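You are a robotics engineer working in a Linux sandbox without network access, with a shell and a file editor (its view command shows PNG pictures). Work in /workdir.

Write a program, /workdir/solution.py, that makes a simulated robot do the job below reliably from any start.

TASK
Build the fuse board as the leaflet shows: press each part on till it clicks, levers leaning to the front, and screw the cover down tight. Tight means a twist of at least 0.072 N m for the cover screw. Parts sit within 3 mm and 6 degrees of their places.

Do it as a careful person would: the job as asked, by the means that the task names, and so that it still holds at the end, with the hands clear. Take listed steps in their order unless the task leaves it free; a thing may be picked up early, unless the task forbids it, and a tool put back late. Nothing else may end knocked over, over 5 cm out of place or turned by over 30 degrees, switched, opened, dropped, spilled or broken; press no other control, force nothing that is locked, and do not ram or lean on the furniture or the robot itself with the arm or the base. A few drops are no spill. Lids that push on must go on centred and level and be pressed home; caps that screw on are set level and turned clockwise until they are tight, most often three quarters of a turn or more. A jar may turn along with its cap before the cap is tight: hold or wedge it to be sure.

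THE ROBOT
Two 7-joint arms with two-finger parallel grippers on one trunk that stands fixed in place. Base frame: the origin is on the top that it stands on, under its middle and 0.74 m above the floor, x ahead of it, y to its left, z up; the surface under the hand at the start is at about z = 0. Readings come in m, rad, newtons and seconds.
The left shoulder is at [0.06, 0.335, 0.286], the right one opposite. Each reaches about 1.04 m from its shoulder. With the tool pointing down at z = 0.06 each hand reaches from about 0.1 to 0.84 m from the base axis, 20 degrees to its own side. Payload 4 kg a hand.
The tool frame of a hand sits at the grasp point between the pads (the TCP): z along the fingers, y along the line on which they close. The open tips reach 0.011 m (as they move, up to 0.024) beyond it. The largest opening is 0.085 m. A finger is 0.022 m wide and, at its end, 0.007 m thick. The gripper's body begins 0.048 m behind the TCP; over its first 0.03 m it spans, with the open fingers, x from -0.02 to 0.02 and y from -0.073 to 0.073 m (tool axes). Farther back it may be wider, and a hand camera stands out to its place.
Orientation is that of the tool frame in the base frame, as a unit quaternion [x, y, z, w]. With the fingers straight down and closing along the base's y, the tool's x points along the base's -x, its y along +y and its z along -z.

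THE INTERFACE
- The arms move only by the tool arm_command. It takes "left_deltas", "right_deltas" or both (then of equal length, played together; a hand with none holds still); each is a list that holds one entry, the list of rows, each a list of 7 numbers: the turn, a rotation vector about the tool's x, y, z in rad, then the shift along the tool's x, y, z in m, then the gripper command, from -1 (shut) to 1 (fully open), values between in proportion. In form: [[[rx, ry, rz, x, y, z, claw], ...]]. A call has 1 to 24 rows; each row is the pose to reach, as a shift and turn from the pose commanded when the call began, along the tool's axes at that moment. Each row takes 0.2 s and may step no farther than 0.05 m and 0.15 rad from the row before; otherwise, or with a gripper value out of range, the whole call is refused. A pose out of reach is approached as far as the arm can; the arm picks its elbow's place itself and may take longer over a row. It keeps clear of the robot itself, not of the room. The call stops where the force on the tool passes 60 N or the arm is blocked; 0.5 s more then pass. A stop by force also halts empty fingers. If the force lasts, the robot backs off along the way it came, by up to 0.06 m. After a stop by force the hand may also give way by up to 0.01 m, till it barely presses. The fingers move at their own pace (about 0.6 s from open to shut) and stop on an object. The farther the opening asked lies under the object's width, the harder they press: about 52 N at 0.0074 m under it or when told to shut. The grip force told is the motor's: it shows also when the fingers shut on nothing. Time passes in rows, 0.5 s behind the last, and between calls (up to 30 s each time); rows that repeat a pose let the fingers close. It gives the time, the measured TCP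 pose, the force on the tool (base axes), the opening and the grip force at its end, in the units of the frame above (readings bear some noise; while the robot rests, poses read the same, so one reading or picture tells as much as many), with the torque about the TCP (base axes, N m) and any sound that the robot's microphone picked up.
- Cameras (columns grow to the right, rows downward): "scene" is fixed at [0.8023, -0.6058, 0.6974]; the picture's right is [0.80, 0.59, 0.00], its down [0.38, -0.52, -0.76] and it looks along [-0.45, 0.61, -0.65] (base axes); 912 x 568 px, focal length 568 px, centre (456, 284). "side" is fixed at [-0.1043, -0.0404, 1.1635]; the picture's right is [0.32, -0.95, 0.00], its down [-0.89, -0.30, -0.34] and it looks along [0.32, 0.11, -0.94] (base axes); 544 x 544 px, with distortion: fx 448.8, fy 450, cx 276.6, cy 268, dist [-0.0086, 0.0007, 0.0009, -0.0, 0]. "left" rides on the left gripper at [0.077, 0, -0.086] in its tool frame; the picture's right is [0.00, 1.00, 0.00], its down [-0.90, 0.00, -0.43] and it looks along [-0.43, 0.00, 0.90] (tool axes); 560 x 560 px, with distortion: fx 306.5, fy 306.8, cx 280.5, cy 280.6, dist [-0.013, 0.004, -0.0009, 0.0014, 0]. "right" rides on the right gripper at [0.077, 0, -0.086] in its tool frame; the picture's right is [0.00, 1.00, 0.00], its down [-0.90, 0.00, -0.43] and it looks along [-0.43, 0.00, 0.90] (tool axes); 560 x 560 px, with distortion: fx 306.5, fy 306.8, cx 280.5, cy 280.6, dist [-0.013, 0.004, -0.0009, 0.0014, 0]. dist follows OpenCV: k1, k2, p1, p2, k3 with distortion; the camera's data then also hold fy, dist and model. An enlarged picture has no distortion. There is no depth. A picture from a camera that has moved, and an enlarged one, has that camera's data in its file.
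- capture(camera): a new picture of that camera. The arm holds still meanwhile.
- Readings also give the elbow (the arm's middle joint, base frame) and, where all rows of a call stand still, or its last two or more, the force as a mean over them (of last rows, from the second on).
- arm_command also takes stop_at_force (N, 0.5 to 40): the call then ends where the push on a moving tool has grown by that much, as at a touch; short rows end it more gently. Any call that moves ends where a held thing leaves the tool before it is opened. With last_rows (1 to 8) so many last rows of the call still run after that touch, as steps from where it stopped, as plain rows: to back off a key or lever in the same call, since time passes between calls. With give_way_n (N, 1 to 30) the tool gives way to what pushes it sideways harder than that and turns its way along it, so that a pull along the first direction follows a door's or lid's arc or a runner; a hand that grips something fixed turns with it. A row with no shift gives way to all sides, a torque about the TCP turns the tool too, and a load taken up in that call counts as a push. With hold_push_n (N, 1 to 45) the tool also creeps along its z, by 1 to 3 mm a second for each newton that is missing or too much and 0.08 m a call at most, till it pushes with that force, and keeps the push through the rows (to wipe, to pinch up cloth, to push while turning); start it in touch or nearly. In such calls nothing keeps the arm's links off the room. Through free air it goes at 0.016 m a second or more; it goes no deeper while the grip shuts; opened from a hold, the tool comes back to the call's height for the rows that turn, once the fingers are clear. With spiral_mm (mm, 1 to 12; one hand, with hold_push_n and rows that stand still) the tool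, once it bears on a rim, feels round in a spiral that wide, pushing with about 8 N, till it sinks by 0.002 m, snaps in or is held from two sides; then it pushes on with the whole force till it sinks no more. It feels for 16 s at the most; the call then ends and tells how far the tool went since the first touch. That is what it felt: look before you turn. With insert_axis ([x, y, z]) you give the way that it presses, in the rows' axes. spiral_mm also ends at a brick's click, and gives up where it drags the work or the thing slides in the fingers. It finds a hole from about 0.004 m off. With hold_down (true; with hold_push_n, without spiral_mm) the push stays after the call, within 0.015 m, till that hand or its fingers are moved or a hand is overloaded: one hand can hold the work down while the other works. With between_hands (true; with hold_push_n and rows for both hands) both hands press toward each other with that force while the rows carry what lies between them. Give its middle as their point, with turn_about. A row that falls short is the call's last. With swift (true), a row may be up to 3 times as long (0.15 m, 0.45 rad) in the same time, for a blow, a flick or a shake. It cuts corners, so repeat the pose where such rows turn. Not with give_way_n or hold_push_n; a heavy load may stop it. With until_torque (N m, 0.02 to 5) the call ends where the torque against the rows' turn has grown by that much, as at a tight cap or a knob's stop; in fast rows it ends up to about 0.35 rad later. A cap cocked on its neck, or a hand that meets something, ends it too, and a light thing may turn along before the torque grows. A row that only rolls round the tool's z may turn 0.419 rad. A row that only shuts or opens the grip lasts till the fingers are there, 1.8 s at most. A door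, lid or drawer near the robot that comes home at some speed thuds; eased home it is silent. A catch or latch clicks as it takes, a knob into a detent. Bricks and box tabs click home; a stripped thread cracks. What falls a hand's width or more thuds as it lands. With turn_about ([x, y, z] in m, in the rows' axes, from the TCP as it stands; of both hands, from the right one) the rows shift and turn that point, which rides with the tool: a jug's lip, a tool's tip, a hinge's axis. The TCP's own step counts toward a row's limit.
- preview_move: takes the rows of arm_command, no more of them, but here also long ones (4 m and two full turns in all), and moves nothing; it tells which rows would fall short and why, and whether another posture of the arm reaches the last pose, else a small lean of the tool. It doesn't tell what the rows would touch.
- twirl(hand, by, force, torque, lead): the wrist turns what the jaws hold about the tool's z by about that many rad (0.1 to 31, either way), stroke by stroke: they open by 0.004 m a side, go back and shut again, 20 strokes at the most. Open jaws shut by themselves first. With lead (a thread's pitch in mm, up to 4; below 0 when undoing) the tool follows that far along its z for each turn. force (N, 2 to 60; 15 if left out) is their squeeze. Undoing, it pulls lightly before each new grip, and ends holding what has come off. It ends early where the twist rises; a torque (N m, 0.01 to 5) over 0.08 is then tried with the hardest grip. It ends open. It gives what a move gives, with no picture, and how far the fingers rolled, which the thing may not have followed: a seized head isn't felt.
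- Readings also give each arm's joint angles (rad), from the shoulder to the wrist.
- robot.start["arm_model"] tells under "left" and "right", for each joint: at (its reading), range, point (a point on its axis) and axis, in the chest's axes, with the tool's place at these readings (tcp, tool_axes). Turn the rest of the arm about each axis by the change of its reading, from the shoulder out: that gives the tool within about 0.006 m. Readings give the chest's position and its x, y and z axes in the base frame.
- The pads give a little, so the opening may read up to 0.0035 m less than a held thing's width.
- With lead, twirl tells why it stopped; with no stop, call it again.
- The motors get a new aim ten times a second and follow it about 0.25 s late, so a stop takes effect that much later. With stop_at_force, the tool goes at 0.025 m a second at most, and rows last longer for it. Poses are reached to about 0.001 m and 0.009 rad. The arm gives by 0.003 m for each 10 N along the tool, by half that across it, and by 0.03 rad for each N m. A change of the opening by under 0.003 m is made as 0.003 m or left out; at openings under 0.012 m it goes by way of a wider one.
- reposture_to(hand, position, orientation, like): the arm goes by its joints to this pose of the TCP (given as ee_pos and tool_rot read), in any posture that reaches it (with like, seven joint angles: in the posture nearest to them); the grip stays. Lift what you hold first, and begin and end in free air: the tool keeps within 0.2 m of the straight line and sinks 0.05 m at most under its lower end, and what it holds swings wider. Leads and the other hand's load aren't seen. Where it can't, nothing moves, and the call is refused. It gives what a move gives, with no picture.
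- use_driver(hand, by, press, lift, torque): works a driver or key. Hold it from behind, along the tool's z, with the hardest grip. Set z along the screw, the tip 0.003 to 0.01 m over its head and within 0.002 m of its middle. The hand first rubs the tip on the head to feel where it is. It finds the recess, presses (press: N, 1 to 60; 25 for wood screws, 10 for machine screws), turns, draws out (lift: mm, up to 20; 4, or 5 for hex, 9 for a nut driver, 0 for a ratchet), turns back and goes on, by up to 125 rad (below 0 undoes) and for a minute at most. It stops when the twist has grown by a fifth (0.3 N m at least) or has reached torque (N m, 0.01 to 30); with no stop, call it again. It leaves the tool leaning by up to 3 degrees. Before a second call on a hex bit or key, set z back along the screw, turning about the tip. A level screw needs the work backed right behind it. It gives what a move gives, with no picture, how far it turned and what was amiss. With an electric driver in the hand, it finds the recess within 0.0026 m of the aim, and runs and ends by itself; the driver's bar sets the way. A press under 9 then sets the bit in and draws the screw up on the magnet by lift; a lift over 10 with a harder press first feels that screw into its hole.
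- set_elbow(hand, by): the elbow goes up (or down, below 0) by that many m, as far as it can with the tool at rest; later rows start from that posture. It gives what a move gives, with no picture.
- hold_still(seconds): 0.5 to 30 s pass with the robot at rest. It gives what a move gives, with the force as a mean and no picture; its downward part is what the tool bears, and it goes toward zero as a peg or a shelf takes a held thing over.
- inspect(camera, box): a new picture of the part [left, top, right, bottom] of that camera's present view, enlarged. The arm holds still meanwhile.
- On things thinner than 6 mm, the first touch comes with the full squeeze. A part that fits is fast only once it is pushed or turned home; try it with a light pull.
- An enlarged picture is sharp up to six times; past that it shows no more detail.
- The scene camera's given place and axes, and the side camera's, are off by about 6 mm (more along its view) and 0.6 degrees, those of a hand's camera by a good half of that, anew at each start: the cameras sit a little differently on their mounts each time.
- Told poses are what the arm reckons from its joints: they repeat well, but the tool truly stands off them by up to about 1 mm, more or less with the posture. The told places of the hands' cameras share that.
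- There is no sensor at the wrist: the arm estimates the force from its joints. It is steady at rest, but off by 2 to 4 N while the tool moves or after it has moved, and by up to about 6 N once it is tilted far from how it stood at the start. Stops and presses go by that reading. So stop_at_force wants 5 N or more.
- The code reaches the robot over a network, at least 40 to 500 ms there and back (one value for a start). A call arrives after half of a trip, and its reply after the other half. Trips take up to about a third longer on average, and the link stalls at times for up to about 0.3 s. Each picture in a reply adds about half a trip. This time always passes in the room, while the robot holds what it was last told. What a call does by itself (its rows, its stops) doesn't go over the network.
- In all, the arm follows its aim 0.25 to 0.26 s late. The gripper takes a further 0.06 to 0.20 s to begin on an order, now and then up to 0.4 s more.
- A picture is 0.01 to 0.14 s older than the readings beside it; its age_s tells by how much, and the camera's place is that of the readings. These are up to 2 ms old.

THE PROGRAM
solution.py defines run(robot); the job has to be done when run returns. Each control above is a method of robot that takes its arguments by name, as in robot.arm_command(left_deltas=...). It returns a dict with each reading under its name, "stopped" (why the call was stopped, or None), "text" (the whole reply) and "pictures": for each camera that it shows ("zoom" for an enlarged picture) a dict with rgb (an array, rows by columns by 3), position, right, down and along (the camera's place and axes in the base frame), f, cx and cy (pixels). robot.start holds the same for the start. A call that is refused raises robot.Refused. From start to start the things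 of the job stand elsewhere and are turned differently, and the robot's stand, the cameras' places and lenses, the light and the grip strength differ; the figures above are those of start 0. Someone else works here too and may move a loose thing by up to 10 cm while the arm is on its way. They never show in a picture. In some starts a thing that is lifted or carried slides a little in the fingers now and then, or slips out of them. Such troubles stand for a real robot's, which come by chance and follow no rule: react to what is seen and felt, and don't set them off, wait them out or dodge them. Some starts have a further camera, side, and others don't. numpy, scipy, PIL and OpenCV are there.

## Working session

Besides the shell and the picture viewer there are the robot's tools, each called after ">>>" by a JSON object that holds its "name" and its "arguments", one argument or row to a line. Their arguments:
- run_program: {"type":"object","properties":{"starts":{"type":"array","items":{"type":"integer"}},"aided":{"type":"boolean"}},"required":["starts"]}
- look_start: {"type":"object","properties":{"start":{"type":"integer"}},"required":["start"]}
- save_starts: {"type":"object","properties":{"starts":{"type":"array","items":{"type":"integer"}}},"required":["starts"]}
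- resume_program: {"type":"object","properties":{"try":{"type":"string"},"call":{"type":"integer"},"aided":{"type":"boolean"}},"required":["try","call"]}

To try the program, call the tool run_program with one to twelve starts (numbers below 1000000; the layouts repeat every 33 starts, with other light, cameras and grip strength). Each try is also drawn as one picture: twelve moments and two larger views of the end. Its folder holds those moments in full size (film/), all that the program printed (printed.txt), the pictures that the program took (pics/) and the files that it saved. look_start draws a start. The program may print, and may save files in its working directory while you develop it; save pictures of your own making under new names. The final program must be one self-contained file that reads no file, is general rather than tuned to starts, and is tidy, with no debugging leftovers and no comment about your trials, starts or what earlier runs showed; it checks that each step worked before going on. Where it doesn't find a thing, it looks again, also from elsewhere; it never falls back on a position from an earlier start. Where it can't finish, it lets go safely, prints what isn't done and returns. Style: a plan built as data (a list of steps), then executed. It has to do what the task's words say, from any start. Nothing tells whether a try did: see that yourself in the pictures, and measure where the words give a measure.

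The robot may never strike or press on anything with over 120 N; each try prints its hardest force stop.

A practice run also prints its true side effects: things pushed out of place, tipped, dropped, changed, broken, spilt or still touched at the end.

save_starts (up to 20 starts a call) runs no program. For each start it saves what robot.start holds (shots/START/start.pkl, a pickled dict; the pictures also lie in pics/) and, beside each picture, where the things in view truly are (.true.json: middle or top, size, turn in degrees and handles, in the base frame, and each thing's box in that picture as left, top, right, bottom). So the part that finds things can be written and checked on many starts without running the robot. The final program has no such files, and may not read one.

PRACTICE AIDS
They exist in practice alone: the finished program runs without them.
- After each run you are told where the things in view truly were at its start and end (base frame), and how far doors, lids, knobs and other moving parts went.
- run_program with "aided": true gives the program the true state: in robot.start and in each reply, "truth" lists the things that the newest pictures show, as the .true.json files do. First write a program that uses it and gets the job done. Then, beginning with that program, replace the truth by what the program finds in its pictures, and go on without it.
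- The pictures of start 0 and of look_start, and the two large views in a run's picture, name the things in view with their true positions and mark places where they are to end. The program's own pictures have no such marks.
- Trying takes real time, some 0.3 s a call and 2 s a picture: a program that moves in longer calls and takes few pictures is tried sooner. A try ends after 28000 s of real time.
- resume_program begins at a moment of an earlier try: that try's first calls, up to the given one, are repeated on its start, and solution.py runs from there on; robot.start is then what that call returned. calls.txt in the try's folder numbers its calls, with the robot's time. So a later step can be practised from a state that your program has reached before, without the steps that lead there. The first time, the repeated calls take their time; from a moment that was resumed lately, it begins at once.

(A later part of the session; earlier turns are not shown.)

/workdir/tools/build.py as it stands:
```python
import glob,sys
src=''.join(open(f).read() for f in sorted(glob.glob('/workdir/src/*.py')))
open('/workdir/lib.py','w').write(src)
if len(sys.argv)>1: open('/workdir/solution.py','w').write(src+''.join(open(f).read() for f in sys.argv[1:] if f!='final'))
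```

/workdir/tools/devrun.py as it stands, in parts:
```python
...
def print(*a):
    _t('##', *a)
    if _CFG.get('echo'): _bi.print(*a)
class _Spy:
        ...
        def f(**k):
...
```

>>> {"name": "run_program", "arguments": {
  "starts": [200,201,202,203,204,205,206,207,208,209],
  "aided": false
}}

```text
start 200: the program ran to its end; ended at 2075 s after 1055 calls; force stops 0; side effects: none; picture: runs/050_start200/film.png
truly, at the start (base frame, m): fuse board cover middle [0.412, 0.334, 0.025], turned -92.0 degrees; blank module middle [0.375, -0.196, 0.036], turned -75.0 degrees; green breaker middle [0.233, -0.275, 0.041], turned -100.0 degrees; yellow breaker middle [0.198, -0.434, 0.041], turned -94.0 degrees; grey breaker middle [0.213, -0.375, 0.041], turned -101.0 degrees; blue breaker middle [0.242, -0.199, 0.041], turned -108.0 degrees; purple breaker middle [0.188, -0.325, 0.041], turned -103.0 degrees; earth leakage trip middle [0.28, -0.537, 0.018], turned -150.0 degrees; surge module middle [0.348, -0.389, 0.037], turned -57.0 degrees; main isolator middle [0.089, -0.132, 0.018], turned -78.0 degrees; busbar middle [0.107, 0.158, 0.01], turned 146.0 degrees; green terminal bar middle [0.645, -0.378, 0.008], turned 103.0 degrees; blue terminal bar middle [0.542, -0.357, 0.008], turned -10.0 degrees; leaflet middle [0.654, -0.06, 0.133], turned -92.0 degrees; green screwdriver middle [0.49, -0.023, 0.015], turned -101.0 degrees
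truly, at the end (base frame, m): fuse board cover middle [0.316, -0.015, 0.065], turned -90.0 degrees; blank module middle [0.306, 0.075, 0.045], turned -90.0 degrees; green breaker middle [0.306, 0.057, 0.05], turned -90.0 degrees; yellow breaker middle [0.305, 0.039, 0.05], turned -90.0 degrees; grey breaker middle [0.306, 0.021, 0.05], turned -90.0 degrees; blue breaker middle [0.306, 0.003, 0.05], turned -90.0 degrees; purple breaker middle [0.306, -0.015, 0.05], turned -90.0 degrees; earth leakage trip middle [0.305, -0.042, 0.05], turned -90.0 degrees; surge module middle [0.305, -0.069, 0.046], turned -90.0 degrees; main isolator middle [0.305, -0.096, 0.05], turned -90.0 degrees; busbar middle [0.263, 0.012, 0.061], turned -90.0 degrees; green terminal bar middle [0.381, 0.043, 0.043], turned -90.0 degrees; blue terminal bar middle [0.382, -0.073, 0.043], turned -90.0 degrees; cover screw middle [0.316, -0.138, 0.069], turned -94.0 degrees
find everything
press on the green bar
press on the blue bar
press on the isolator
press on the surge module
press on the earth leakage trip
press on the purple breaker
press on the blue breaker
press on the grey breaker
press on the yellow breaker
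press on the green breaker
press on the blank
press on the busbar
put on the cover
set the left screw in its hole
set the right screw in its hole
tighten the left screw
  tight at 0.50 N m
tighten the right screw
  tight at 0.28 N m
put the screwdriver back
take the hands away
The fuse board is built.

start 201: the program ran to its end; ended at 1932 s after 1216 calls; force stops 0; side effects: none; picture: runs/050_start201/film.png
truly, at the start (base frame, m): fuse board cover middle [0.395, 0.533, 0.025], turned -98.0 degrees; blank module middle [0.304, 0.006, 0.036], turned -102.0 degrees; green breaker middle [0.224, -0.078, 0.041], turned -102.0 degrees; yellow breaker middle [0.243, -0.276, 0.041], turned -64.0 degrees; grey breaker middle [0.138, -0.168, 0.041], turned -63.0 degrees; blue breaker middle [0.156, 0.034, 0.041], turned -82.0 degrees; purple breaker middle [0.252, -0.166, 0.041], turned -69.0 degrees; earth leakage trip middle [0.5, -0.293, 0.018], turned -133.0 degrees; surge module middle [0.363, -0.221, 0.037], turned -85.0 degrees; main isolator middle [0.476, -0.136, 0.018], turned 134.0 degrees; busbar middle [0.158, 0.389, 0.01], turned -84.0 degrees; green terminal bar middle [0.417, -0.01, 0.008], turned -62.0 degrees; blue terminal bar middle [0.114, 0.178, 0.008], turned -103.0 degrees; leaflet middle [0.649, 0.211, 0.133], turned -88.0 degrees; green screwdriver middle [0.502, 0.194, 0.015], turned -92.0 degrees
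truly, at the end (base frame, m): fuse board cover middle [0.316, 0.186, 0.065], turned -90.0 degrees; blank module middle [0.305, 0.275, 0.045], turned -90.0 degrees; green breaker middle [0.306, 0.257, 0.05], turned -90.0 degrees; yellow breaker middle [0.306, 0.239, 0.05], turned -90.0 degrees; grey breaker middle [0.306, 0.221, 0.05], turned -90.0 degrees; blue breaker middle [0.305, 0.203, 0.05], turned -90.0 degrees; purple breaker middle [0.306, 0.185, 0.05], turned -90.0 degrees; earth leakage trip middle [0.305, 0.158, 0.05], turned -90.0 degrees; surge module middle [0.306, 0.13, 0.046], turned -90.0 degrees; main isolator middle [0.306, 0.103, 0.05], turned -90.0 degrees; busbar middle [0.263, 0.212, 0.061], turned -90.0 degrees; green terminal bar middle [0.381, 0.243, 0.043], turned 90.0 degrees; blue terminal bar middle [0.381, 0.127, 0.043], turned 91.0 degrees; cover screw middle [0.315, 0.062, 0.069], turned -174.0 degrees
find everything
press on the green bar
press on the blue bar
press on the isolator
press on the surge module
press on the earth leakage trip
press on the purple breaker
press on the blue breaker
press on the grey breaker
press on the yellow breaker
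press on the green breaker
press on the blank
press on the busbar
put on the cover
  the cover met something 4 mm above its place
  the cover doesn't sit in its place
  the cover doesn't sit in its place
set the left screw in its hole
set the right screw in its hole
tighten the left screw
  the screwdriver has slid off the left screw
  tight at 0.41 N m
tighten the right screw
  tight at 0.36 N m
put the screwdriver back
take the hands away
The fuse board is built.

start 202: the program ran to its end; ended at 2138 s after 1194 calls; force stops 0; side effects: none; picture: runs/050_start202/film.png
truly, at the start (base frame, m): fuse board cover middle [0.394, 0.519, 0.025], turned -83.0 degrees; blank module middle [0.457, 0.025, 0.036], turned -74.0 degrees; green breaker middle [0.128, -0.06, 0.041], turned -110.0 degrees; yellow breaker middle [0.141, -0.256, 0.041], turned -100.0 degrees; grey breaker middle [0.281, -0.232, 0.041], turned -107.0 degrees; blue breaker middle [0.251, -0.06, 0.041], turned -76.0 degrees; purple breaker middle [0.157, -0.144, 0.041], turned -91.0 degrees; earth leakage trip middle [0.013, -0.152, 0.018], turned 71.0 degrees; surge module middle [0.349, -0.182, 0.037], turned -84.0 degrees; main isolator middle [0.364, -0.035, 0.018], turned -157.0 degrees; busbar middle [0.12, 0.44, 0.01], turned 68.0 degrees; green terminal bar middle [0.419, -0.258, 0.008], turned 169.0 degrees; blue terminal bar middle [0.561, -0.143, 0.008], turned 59.0 degrees; green screwdriver middle [0.466, 0.236, 0.015], turned -95.0 degrees; leaflet middle [0.629, 0.134, 0.133], turned -91.0 degrees
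truly, at the end (base frame, m): fuse board cover middle [0.316, 0.185, 0.065], turned -90.0 degrees; blank module middle [0.306, 0.275, 0.045], turned -90.0 degrees; green breaker middle [0.306, 0.257, 0.05], turned -90.0 degrees; yellow breaker middle [0.305, 0.239, 0.05], turned -90.0 degrees; grey breaker middle [0.306, 0.221, 0.05], turned -90.0 degrees; blue breaker middle [0.305, 0.203, 0.05], turned -90.0 degrees; purple breaker middle [0.305, 0.185, 0.05], turned -90.0 degrees; earth leakage trip middle [0.305, 0.158, 0.05], turned -90.0 degrees; surge module middle [0.306, 0.131, 0.046], turned -90.0 degrees; main isolator middle [0.305, 0.104, 0.05], turned -90.0 degrees; busbar middle [0.263, 0.212, 0.061], turned -90.0 degrees; green terminal bar middle [0.381, 0.243, 0.043], turned -90.0 degrees; blue terminal bar middle [0.381, 0.127, 0.043], turned -90.0 degrees; cover screw middle [0.315, 0.062, 0.069], turned 110.0 degrees; cover screw middle [0.315, 0.308, 0.069], turned -99.0 degrees
find everything
press on the green bar
press on the blue bar
press on the isolator
press on the surge module
press on the earth leakage trip
press on the purple breaker
press on the blue breaker
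press on the grey breaker
press on the yellow breaker
press on the green breaker
press on the blank
press on the busbar
put on the cover
set the left screw in its hole
set the right screw in its hole
tighten the left screw
  tight at 0.33 N m
tighten the right screw
  tight at 0.36 N m
put the screwdriver back
take the hands away
The fuse board is built.

start 203: the program ran to its end; ended at 2082 s after 1163 calls; force stops 0; side effects: none; picture: runs/050_start203/film.png
truly, at the start (base frame, m): fuse board cover middle [0.385, 0.451, 0.025], turned -95.0 degrees; blank module middle [0.33, -0.196, 0.036], turned -87.0 degrees; green breaker middle [0.225, -0.174, 0.041], turned -56.0 degrees; yellow breaker middle [0.286, -0.351, 0.041], turned -64.0 degrees; grey breaker middle [0.277, -0.283, 0.041], turned -74.0 degrees; blue breaker middle [0.331, -0.132, 0.041], turned -121.0 degrees; purple breaker middle [0.227, -0.23, 0.041], turned -88.0 degrees; earth leakage trip middle [0.582, -0.257, 0.018], turned 129.0 degrees; surge module middle [0.39, -0.265, 0.037], turned -77.0 degrees; main isolator middle [0.11, -0.175, 0.018], turned -97.0 degrees; busbar middle [0.17, 0.4, 0.01], turned 176.0 degrees; green terminal bar middle [0.437, -0.131, 0.008], turned -86.0 degrees; blue terminal bar middle [0.499, -0.104, 0.008], turned 85.0 degrees; cover screw middle [0.226, 0.342, 0.016], turned -90.0 degrees; cover screw middle [0.226, 0.298, 0.016], turned -90.0 degrees; leaflet middle [0.645, 0.131, 0.133], turned -94.0 degrees
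truly, at the end (base frame, m): fuse board cover middle [0.316, 0.085, 0.065], turned -90.0 degrees; blank module middle [0.305, 0.175, 0.045], turned -90.0 degrees; green breaker middle [0.305, 0.157, 0.05], turned -90.0 degrees; yellow breaker middle [0.306, 0.139, 0.05], turned -90.0 degrees; grey breaker middle [0.306, 0.121, 0.05], turned -90.0 degrees; blue breaker middle [0.305, 0.103, 0.05], turned -90.0 degrees; purple breaker middle [0.305, 0.085, 0.05], turned -90.0 degrees; earth leakage trip middle [0.306, 0.059, 0.05], turned -90.0 degrees; surge module middle [0.306, 0.031, 0.046], turned -90.0 degrees; main isolator middle [0.306, 0.004, 0.05], turned -90.0 degrees; busbar middle [0.263, 0.112, 0.061], turned -90.0 degrees; green terminal bar middle [0.381, 0.143, 0.043], turned -90.0 degrees; blue terminal bar middle [0.381, 0.027, 0.043], turned 90.0 degrees; cover screw middle [0.315, -0.038, 0.069], turned 51.0 degrees; cover screw middle [0.315, 0.208, 0.069], turned -85.0 degrees
find everything
press on the green bar
press on the blue bar
press on the isolator
press on the surge module
press on the earth leakage trip
press on the purple breaker
press on the blue breaker
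press on the grey breaker
press on the yellow breaker
press on the green breaker
press on the blank
press on the busbar
put on the cover
set the left screw in its hole
set the right screw in its hole
tighten the left screw
  tight at 0.59 N m
tighten the right screw
  tight at 0.27 N m
put the screwdriver back
take the hands away
The fuse board is built.

start 204: the program ran to its end; ended at 447 s after 188 calls; force stops 0; side effects: none; picture: runs/050_start204/film.png
truly, at the start (base frame, m): fuse board cover middle [0.383, 0.41, 0.025], turned -89.0 degrees; blank module middle [0.335, -0.156, 0.036], turned -97.0 degrees; green breaker middle [0.219, -0.17, 0.041], turned -86.0 degrees; yellow breaker middle [0.184, -0.35, 0.041], turned -87.0 degrees; grey breaker middle [0.248, -0.28, 0.041], turned -115.0 degrees; blue breaker middle [0.146, -0.063, 0.041], turned -92.0 degrees; purple breaker middle [0.234, -0.21, 0.041], turned -93.0 degrees; earth leakage trip middle [0.48, -0.271, 0.018], turned -49.0 degrees; surge module middle [0.367, -0.268, 0.037], turned -99.0 degrees; main isolator middle [0.12, 0.011, 0.018], turned 137.0 degrees; busbar middle [0.215, 0.445, 0.01], turned 122.0 degrees; green terminal bar middle [0.091, -0.233, 0.008], turned 139.0 degrees; blue terminal bar middle [0.368, -0.415, 0.008], turned -60.0 degrees; leaflet middle [0.649, 0.038, 0.133], turned -89.0 degrees; green screwdriver middle [0.507, 0.106, 0.015], turned -95.0 degrees
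truly, at the end (base frame, m): fuse board cover middle [0.383, 0.41, 0.025], turned -89.0 degrees; blank module middle [0.335, -0.156, 0.036], turned -97.0 degrees; green breaker middle [0.219, -0.17, 0.041], turned -86.0 degrees; yellow breaker middle [0.184, -0.35, 0.041], turned -87.0 degrees; grey breaker middle [0.248, -0.28, 0.041], turned -115.0 degrees; blue breaker middle [0.146, -0.063, 0.041], turned -92.0 degrees; purple breaker middle [0.234, -0.21, 0.041], turned -93.0 degrees; earth leakage trip middle [0.48, -0.271, 0.018], turned -49.0 degrees; surge module middle [0.367, -0.268, 0.037], turned -99.0 degrees; main isolator middle [0.12, 0.011, 0.018], turned 137.0 degrees; busbar middle [0.215, 0.445, 0.01], turned 122.0 degrees; green terminal bar middle [0.091, -0.233, 0.008], turned 139.0 degrees; blue terminal bar middle [0.368, -0.415, 0.008], turned -60.0 degrees
find everything
Stopped: the screwdriver can't be found. Not done: find everything; press on the green bar; press on the blue bar; press on the isolator; press on the surge module; press on the earth leakage trip; press on the purple breaker; press on the blue breaker; press on the grey breaker; press on the yellow breaker; press on the green breaker; press on the blank; press on the busbar; put on the cover; set the left screw in its hole; set the right screw in its hole; tighten the left screw; tighten the right screw; put the screwdriver back; take the hands away.

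start 205: the program ran to its end; ended at 2157 s after 1105 calls; force stops 0; side effects: none; picture: runs/050_start205/film.png
truly, at the start (base frame, m): fuse board cover middle [0.405, 0.391, 0.025], turned -87.0 degrees; blank module middle [0.311, -0.21, 0.036], turned -95.0 degrees; green breaker middle [0.211, -0.167, 0.041], turned -96.0 degrees; yellow breaker middle [0.218, -0.368, 0.041], turned -112.0 degrees; grey breaker middle [0.333, -0.336, 0.041], turned -82.0 degrees; blue breaker middle [0.359, -0.123, 0.041], turned -60.0 degrees; purple breaker middle [0.25, -0.272, 0.041], turned -88.0 degrees; earth leakage trip middle [0.088, -0.168, 0.018], turned -7.0 degrees; surge module middle [0.464, -0.321, 0.037], turned -104.0 degrees; main isolator middle [0.466, -0.212, 0.018], turned 153.0 degrees; busbar middle [0.137, 0.513, 0.01], turned 64.0 degrees; green terminal bar middle [0.358, -0.274, 0.008], turned 9.0 degrees; blue terminal bar middle [0.479, -0.113, 0.008], turned -178.0 degrees; cover screw middle [0.226, 0.342, 0.016], turned -90.0 degrees; cover screw middle [0.226, 0.298, 0.016], turned -90.0 degrees; leaflet middle [0.631, 0.147, 0.133], turned -90.0 degrees
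truly, at the end (base frame, m): fuse board cover middle [0.316, 0.084, 0.065], turned -90.0 degrees; blank module middle [0.305, 0.174, 0.045], turned -90.0 degrees; green breaker middle [0.306, 0.157, 0.05], turned -90.0 degrees; yellow breaker middle [0.305, 0.139, 0.05], turned -90.0 degrees; grey breaker middle [0.306, 0.121, 0.05], turned -90.0 degrees; blue breaker middle [0.306, 0.103, 0.05], turned -90.0 degrees; purple breaker middle [0.306, 0.085, 0.05], turned -90.0 degrees; earth leakage trip middle [0.305, 0.058, 0.05], turned -90.0 degrees; surge module middle [0.305, 0.031, 0.046], turned -90.0 degrees; main isolator middle [0.306, 0.004, 0.05], turned -90.0 degrees; green terminal bar middle [0.381, 0.143, 0.043], turned 90.0 degrees; cover screw middle [0.316, -0.038, 0.069], turned 95.0 degrees; cover screw middle [0.315, 0.208, 0.069], turned -128.0 degrees
find everything
press on the green bar
press on the blue bar
press on the isolator
press on the surge module
press on the earth leakage trip
press on the purple breaker
press on the blue breaker
press on the grey breaker
press on the yellow breaker
press on the green breaker
press on the blank
press on the busbar
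put on the cover
set the left screw in its hole
set the right screw in its hole
tighten the left screw
  tight at 0.29 N m
tighten the right screw
  tight at 0.40 N m
put the screwdriver back
  the screwdriver can't be made out in the hand
take the hands away
The fuse board is built.

start 206: the program ran to its end; ended at 2095 s after 1139 calls; force stops 0; side effects: none; picture: runs/050_start206/film.png
truly, at the start (base frame, m): fuse board cover middle [0.395, 0.4, 0.025], turned -89.0 degrees; blank module middle [0.391, -0.177, 0.036], turned -89.0 degrees; green breaker middle [0.365, -0.098, 0.041], turned -87.0 degrees; yellow breaker middle [0.233, -0.327, 0.041], turned -88.0 degrees; grey breaker middle [0.232, -0.177, 0.041], turned -111.0 degrees; blue breaker middle [0.117, -0.038, 0.041], turned -101.0 degrees; purple breaker middle [0.237, -0.233, 0.041], turned -94.0 degrees; earth leakage trip middle [0.368, -0.278, 0.041], turned -83.0 degrees; surge module middle [0.367, -0.33, 0.037], turned -98.0 degrees; main isolator middle [0.12, -0.174, 0.018], turned 53.0 degrees; busbar middle [0.215, 0.459, 0.01], turned 9.0 degrees; green terminal bar middle [0.49, -0.314, 0.008], turned 157.0 degrees; blue terminal bar middle [0.474, -0.227, 0.008], turned -9.0 degrees; cover screw middle [0.225, 0.342, 0.016], turned -90.0 degrees; leaflet middle [0.625, 0.086, 0.133], turned -91.0 degrees; green screwdriver middle [0.468, 0.107, 0.015], turned -85.0 degrees
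truly, at the end (base frame, m): fuse board cover middle [0.316, 0.084, 0.065], turned -90.0 degrees; blank module middle [0.306, 0.175, 0.045], turned -90.0 degrees; green breaker middle [0.306, 0.157, 0.05], turned -90.0 degrees; yellow breaker middle [0.305, 0.139, 0.05], turned -90.0 degrees; grey breaker middle [0.305, 0.121, 0.05], turned -90.0 degrees; blue breaker middle [0.306, 0.103, 0.05], turned -90.0 degrees; purple breaker middle [0.306, 0.085, 0.05], turned -90.0 degrees; earth leakage trip middle [0.305, 0.058, 0.05], turned -90.0 degrees; surge module middle [0.306, 0.031, 0.046], turned -90.0 degrees; main isolator middle [0.305, 0.004, 0.05], turned -90.0 degrees; busbar middle [0.263, 0.112, 0.061], turned -90.0 degrees; green terminal bar middle [0.381, 0.143, 0.043], turned -90.0 degrees; blue terminal bar middle [0.381, 0.027, 0.043], turned 90.0 degrees; cover screw middle [0.316, -0.038, 0.069], turned 49.0 degrees
find everything
press on the green bar
press on the blue bar
press on the isolator
  the isolator wasn't lifted: stopped in row 5 (left hand): the held thing left the tool; the commanded pose is now the measured one
  the right arm was stopped: it fell short
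  the right arm was stopped: it fell short
  the isolator can't be made out in the hand
press on the surge module
press on the earth leakage trip
press on the purple breaker
press on the blue breaker
press on the grey breaker
press on the yellow breaker
  the yellow breaker has slid in the fingers
press on the green breaker
press on the blank
press on the busbar
put on the cover
set the left screw in its hole
set the right screw in its hole
tighten the left screw
  tight at 0.56 N m
tighten the right screw
  tight at 0.36 N m
put the screwdriver back
take the hands away
The fuse board is built.

start 207: the program ran to its end; ended at 1924 s after 1060 calls; force stops 0; side effects: none; picture: runs/050_start207/film.png
truly, at the start (base frame, m): fuse board cover middle [0.376, 0.389, 0.025], turned -97.0 degrees; blank module middle [0.286, -0.17, 0.036], turned -98.0 degrees; green breaker middle [0.144, -0.145, 0.041], turned -122.0 degrees; yellow breaker middle [0.277, -0.391, 0.041], turned -124.0 degrees; grey breaker middle [0.154, -0.283, 0.041], turned -107.0 degrees; blue breaker middle [0.152, -0.014, 0.041], turned -123.0 degrees; purple breaker middle [0.14, -0.229, 0.041], turned -99.0 degrees; earth leakage trip middle [0.592, -0.304, 0.018], turned -65.0 degrees; surge module middle [0.35, -0.245, 0.037], turned -67.0 degrees; main isolator middle [0.464, -0.245, 0.018], turned 63.0 degrees; busbar middle [0.109, 0.149, 0.01], turned -91.0 degrees; green terminal bar middle [0.396, -0.139, 0.008], turned 17.0 degrees; blue terminal bar middle [0.39, -0.43, 0.008], turned -130.0 degrees; leaflet middle [0.637, 0.087, 0.133], turned -91.0 degrees; green screwdriver middle [0.486, 0.074, 0.015], turned -97.0 degrees
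truly, at the end (base frame, m): fuse board cover middle [0.315, 0.085, 0.065], turned -90.0 degrees; blank module middle [0.306, 0.175, 0.045], turned -90.0 degrees; green breaker middle [0.305, 0.157, 0.05], turned -90.0 degrees; yellow breaker middle [0.306, 0.139, 0.05], turned -90.0 degrees; grey breaker middle [0.305, 0.121, 0.05], turned -90.0 degrees; blue breaker middle [0.306, 0.103, 0.05], turned -90.0 degrees; purple breaker middle [0.306, 0.085, 0.05], turned -90.0 degrees; earth leakage trip middle [0.305, 0.059, 0.05], turned -90.0 degrees; surge module middle [0.306, 0.031, 0.046], turned -90.0 degrees; main isolator middle [0.305, 0.005, 0.05], turned -90.0 degrees; busbar middle [0.263, 0.112, 0.061], turned -90.0 degrees; green terminal bar middle [0.381, 0.143, 0.043], turned -90.0 degrees; blue terminal bar middle [0.381, 0.027, 0.043], turned -90.0 degrees; cover screw middle [0.316, -0.038, 0.069], turned -108.0 degrees
find everything
press on the green bar
press on the blue bar
press on the isolator
press on the surge module
press on the earth leakage trip
press on the purple breaker
press on the blue breaker
press on the grey breaker
press on the yellow breaker
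press on the green breaker
press on the blank
press on the busbar
put on the cover
set the left screw in its hole
set the right screw in its hole
tighten the left screw
  tight at 0.65 N m
tighten the right screw
  tight at 0.42 N m
put the screwdriver back
take the hands away
The fuse board is built.

start 208: the program ran to its end; ended at 1813 s after 1073 calls; force stops 0; side effects: none; picture: runs/050_start208/film.png
truly, at the start (base frame, m): fuse board cover middle [0.359, 0.484, 0.025], turned -93.0 degrees; blank module middle [0.294, -0.18, 0.036], turned -70.0 degrees; green breaker middle [0.133, -0.107, 0.041], turned -88.0 degrees; yellow breaker middle [0.083, -0.174, 0.041], turned -128.0 degrees; grey breaker middle [0.229, -0.263, 0.041], turned -86.0 degrees; blue breaker middle [0.238, -0.082, 0.041], turned -54.0 degrees; purple breaker middle [0.189, -0.158, 0.041], turned -104.0 degrees; earth leakage trip middle [0.193, -0.382, 0.018], turned -92.0 degrees; surge module middle [0.323, -0.301, 0.037], turned -91.0 degrees; main isolator middle [0.41, -0.139, 0.018], turned 150.0 degrees; busbar middle [0.029, 0.446, 0.01], turned -78.0 degrees; green terminal bar middle [0.478, -0.246, 0.008], turned 130.0 degrees; blue terminal bar middle [0.398, -0.044, 0.008], turned -165.0 degrees; cover screw middle [0.175, 0.392, 0.016], turned -90.0 degrees; cover screw middle [0.175, 0.348, 0.016], turned -90.0 degrees; leaflet middle [0.607, 0.121, 0.133], turned -91.0 degrees
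truly, at the end (base frame, m): fuse board cover middle [0.265, 0.136, 0.065], turned -90.0 degrees; blank module middle [0.255, 0.225, 0.045], turned -90.0 degrees; green breaker middle [0.256, 0.207, 0.05], turned -90.0 degrees; yellow breaker middle [0.256, 0.189, 0.05], turned -90.0 degrees; grey breaker middle [0.256, 0.171, 0.05], turned -90.0 degrees; blue breaker middle [0.255, 0.153, 0.05], turned -90.0 degrees; purple breaker middle [0.256, 0.135, 0.05], turned -90.0 degrees; earth leakage trip middle [0.255, 0.108, 0.05], turned -90.0 degrees; surge module middle [0.255, 0.081, 0.046], turned -90.0 degrees; main isolator middle [0.255, 0.054, 0.05], turned -90.0 degrees; busbar middle [0.213, 0.162, 0.061], turned -91.0 degrees; green terminal bar middle [0.331, 0.193, 0.043], turned 90.0 degrees; blue terminal bar middle [0.331, 0.077, 0.043], turned -90.0 degrees; cover screw middle [0.265, 0.258, 0.069], turned -167.0 degrees; cover screw middle [0.265, 0.012, 0.069], turned -53.0 degrees
find everything
press on the green bar
press on the blue bar
press on the isolator
press on the surge module
press on the earth leakage trip
press on the purple breaker
press on the blue breaker
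press on the grey breaker
press on the yellow breaker
press on the green breaker
press on the blank
press on the busbar
put on the cover
set the left screw in its hole
set the right screw in its hole
tighten the left screw
  tight at 0.34 N m
tighten the right screw
  tight at 0.37 N m
put the screwdriver back
take the hands away
The fuse board is built.

start 209: the program ran to its end; ended at 1992 s after 1230 calls; force stops 0; side effects: none; picture: runs/050_start209/film.png
truly, at the start (base frame, m): fuse board cover middle [0.385, 0.494, 0.025], turned -79.0 degrees; blank module middle [0.379, -0.094, 0.036], turned -90.0 degrees; green breaker middle [0.217, 0.018, 0.041], turned -92.0 degrees; yellow breaker middle [0.135, -0.24, 0.041], turned -82.0 degrees; grey breaker middle [0.339, -0.195, 0.041], turned -68.0 degrees; blue breaker middle [0.366, -0.005, 0.041], turned -99.0 degrees; purple breaker middle [0.164, -0.067, 0.041], turned -62.0 degrees; earth leakage trip middle [0.091, 0.119, 0.018], turned 65.0 degrees; surge module middle [0.394, -0.271, 0.037], turned -110.0 degrees; main isolator middle [0.559, -0.226, 0.018], turned -44.0 degrees; busbar middle [0.138, 0.503, 0.01], turned -115.0 degrees; green terminal bar middle [0.54, -0.142, 0.008], turned 3.0 degrees; blue terminal bar middle [0.5, -0.064, 0.008], turned 24.0 degrees; cover screw middle [0.225, 0.442, 0.016], turned -90.0 degrees; cover screw middle [0.225, 0.398, 0.016], turned -90.0 degrees; leaflet middle [0.629, 0.198, 0.133], turned -90.0 degrees
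truly, at the end (base frame, m): fuse board cover middle [0.316, 0.184, 0.065], turned -90.0 degrees; blank module middle [0.306, 0.276, 0.045], turned -90.0 degrees; green breaker middle [0.306, 0.257, 0.05], turned -90.0 degrees; yellow breaker middle [0.305, 0.239, 0.05], turned -90.0 degrees; grey breaker middle [0.305, 0.221, 0.05], turned -90.0 degrees; blue breaker middle [0.306, 0.203, 0.05], turned -90.0 degrees; purple breaker middle [0.305, 0.185, 0.05], turned -90.0 degrees; earth leakage trip middle [0.305, 0.158, 0.05], turned -90.0 degrees; surge module middle [0.305, 0.131, 0.046], turned -90.0 degrees; main isolator middle [0.305, 0.104, 0.05], turned -90.0 degrees; busbar middle [0.263, 0.212, 0.061], turned -90.0 degrees; green terminal bar middle [0.381, 0.243, 0.043], turned 90.0 degrees; blue terminal bar middle [0.381, 0.127, 0.043], turned -90.0 degrees; cover screw middle [0.315, 0.062, 0.069], turned 102.0 degrees; cover screw middle [0.315, 0.308, 0.069], turned -121.0 degrees
find everything
press on the green bar
  the green bar wasn't lifted: stopped in row 5 (right hand): the held thing left the tool; the commanded pose is now the measured one
  the green bar is not as it was
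  the green bar is not as it was
  the green bar is not as it was
  the green bar is not as it was
press on the blue bar
press on the isolator
press on the surge module
  the surge module wasn't lifted: stopped in row 5 (right hand): the held thing left the tool; the commanded pose is now the measured one
press on the earth leakage trip
press on the purple breaker
press on the blue breaker
press on the grey breaker
press on the yellow breaker
press on the green breaker
press on the blank
press on the busbar
  the busbar is not as it was
put on the cover
set the left screw in its hole
set the right screw in its hole
tighten the left screw
  tight at 0.41 N m
tighten the right screw
  tight at 0.45 N m
put the screwdriver back
take the hands away
The fuse board is built.
```

```bash
cd /workdir && cp solution.py tmp/solution_050.py; ls runs/050_start204 runs/050_start204/pics | head -40; ls runs/050_start204/pics | wc -l; head -30 runs/050_start204/calls.txt; cat runs/050_start204/pics/$(ls runs/050_start204/pics | grep json | sed -n 8p)
```

```text
runs/050_start204:
calls.txt
film
film.png
pics
printed.txt
solution.py

runs/050_start204/pics:
000_left.json
000_left.png
000_right.json
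000_right.png
000_scene.json
000_scene.png
000_side.json
000_side.png
012_right.json
012_right.png
014_right.json
014_right.png
017_right.json
017_right.png
022_left.json
022_left.png
024_left.json
024_left.png
027_left.json
027_left.png
030_left.json
030_left.png
034_left.json
034_left.png
039_left.json
039_left.png
042_left.json
042_left.png
050_right.json
050_right.png
055_right.json
114
1 2.4 s arm_command
2 5.3 s arm_command
3 8.6 s arm_command
4 11.5 s arm_command
5 13.2 s arm_command
6 16.1 s arm_command
7 19.0 s arm_command
8 20.1 s arm_command
9 20.3 s capture
10 22.9 s arm_command
11 23.1 s capture
12 25.6 s arm_command
13 25.8 s capture
14 28.9 s arm_command
15 32.2 s reposture_to
16 34.9 s arm_command
17 35.0 s capture
18 37.1 s arm_command
19 37.3 s capture
20 40.1 s arm_command
21 40.3 s capture
22 43.0 s arm_command
23 43.2 s capture
24 46.5 s arm_command
25 48.6 s arm_command
26 48.8 s capture
27 51.9 s arm_command
28 55.0 s arm_command
29 56.8 s arm_command
30 57.0 s capture
{"position": [0.36, 0.5192, 0.57], "right": [0.424, -0.9025, -0.0767], "down": [-0.8118, -0.4162, 0.4096], "along": [-0.4015, -0.1113, -0.9091], "f": 306.5, "cx": 280.5, "cy": 280.6, "fy": 306.8, "dist": [-0.013, 0.004, -0.0009, 0.0014, 0], "model": "radial", "age_s": 0.029}
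```

```bash
cd /workdir && echo "dict(until=1)" > tmp/cfg.txt && python tools/build.py tools/devrun.py && python - <<'E'
import cv2,numpy as np,glob
fs=sorted(glob.glob('runs/050_start204/pics/*.png'))[4:]
print([f.split('/')[-1] for f in fs])
ims=[cv2.resize(cv2.imread(f),(380,380)) for f in fs[:16]]
cv2.imwrite('tmp/o.png',np.vstack([np.hstack(ims[i:i+4]) for i in range(0,16,4)]))
E
```

```text
['012_right.png', '014_right.png', '017_right.png', '022_left.png', '024_left.png', '027_left.png', '030_left.png', '034_left.png', '039_left.png', '042_left.png', '050_right.png', '055_right.png', '058_right.png', '065_left.png', '071_right.png', '074_right.png', '081_left.png', '086_right.png', '090_left.png', '094_left.png', '100_right.png', '106_right.png', '113_left.png', '117_right.png', '121_right.png', '127_left.png', '131_right.png', '135_left.png', '138_left.png', '141_left.png', '147_right.png', '150_right.png', '155_right.png', '158_right.png', '162_right.png', '166_left.png', '169_left.png', '172_left.png', '176_right.png', '178_right.png', '181_left.png', '184_left.png', '188_left.png', '194_right.png', '197_left.png', '199_left.png', '202_right.png', '206_left.png', '209_left.png', '211_left.png', '214_left.png', '216_left.png', '220_left.png']
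```

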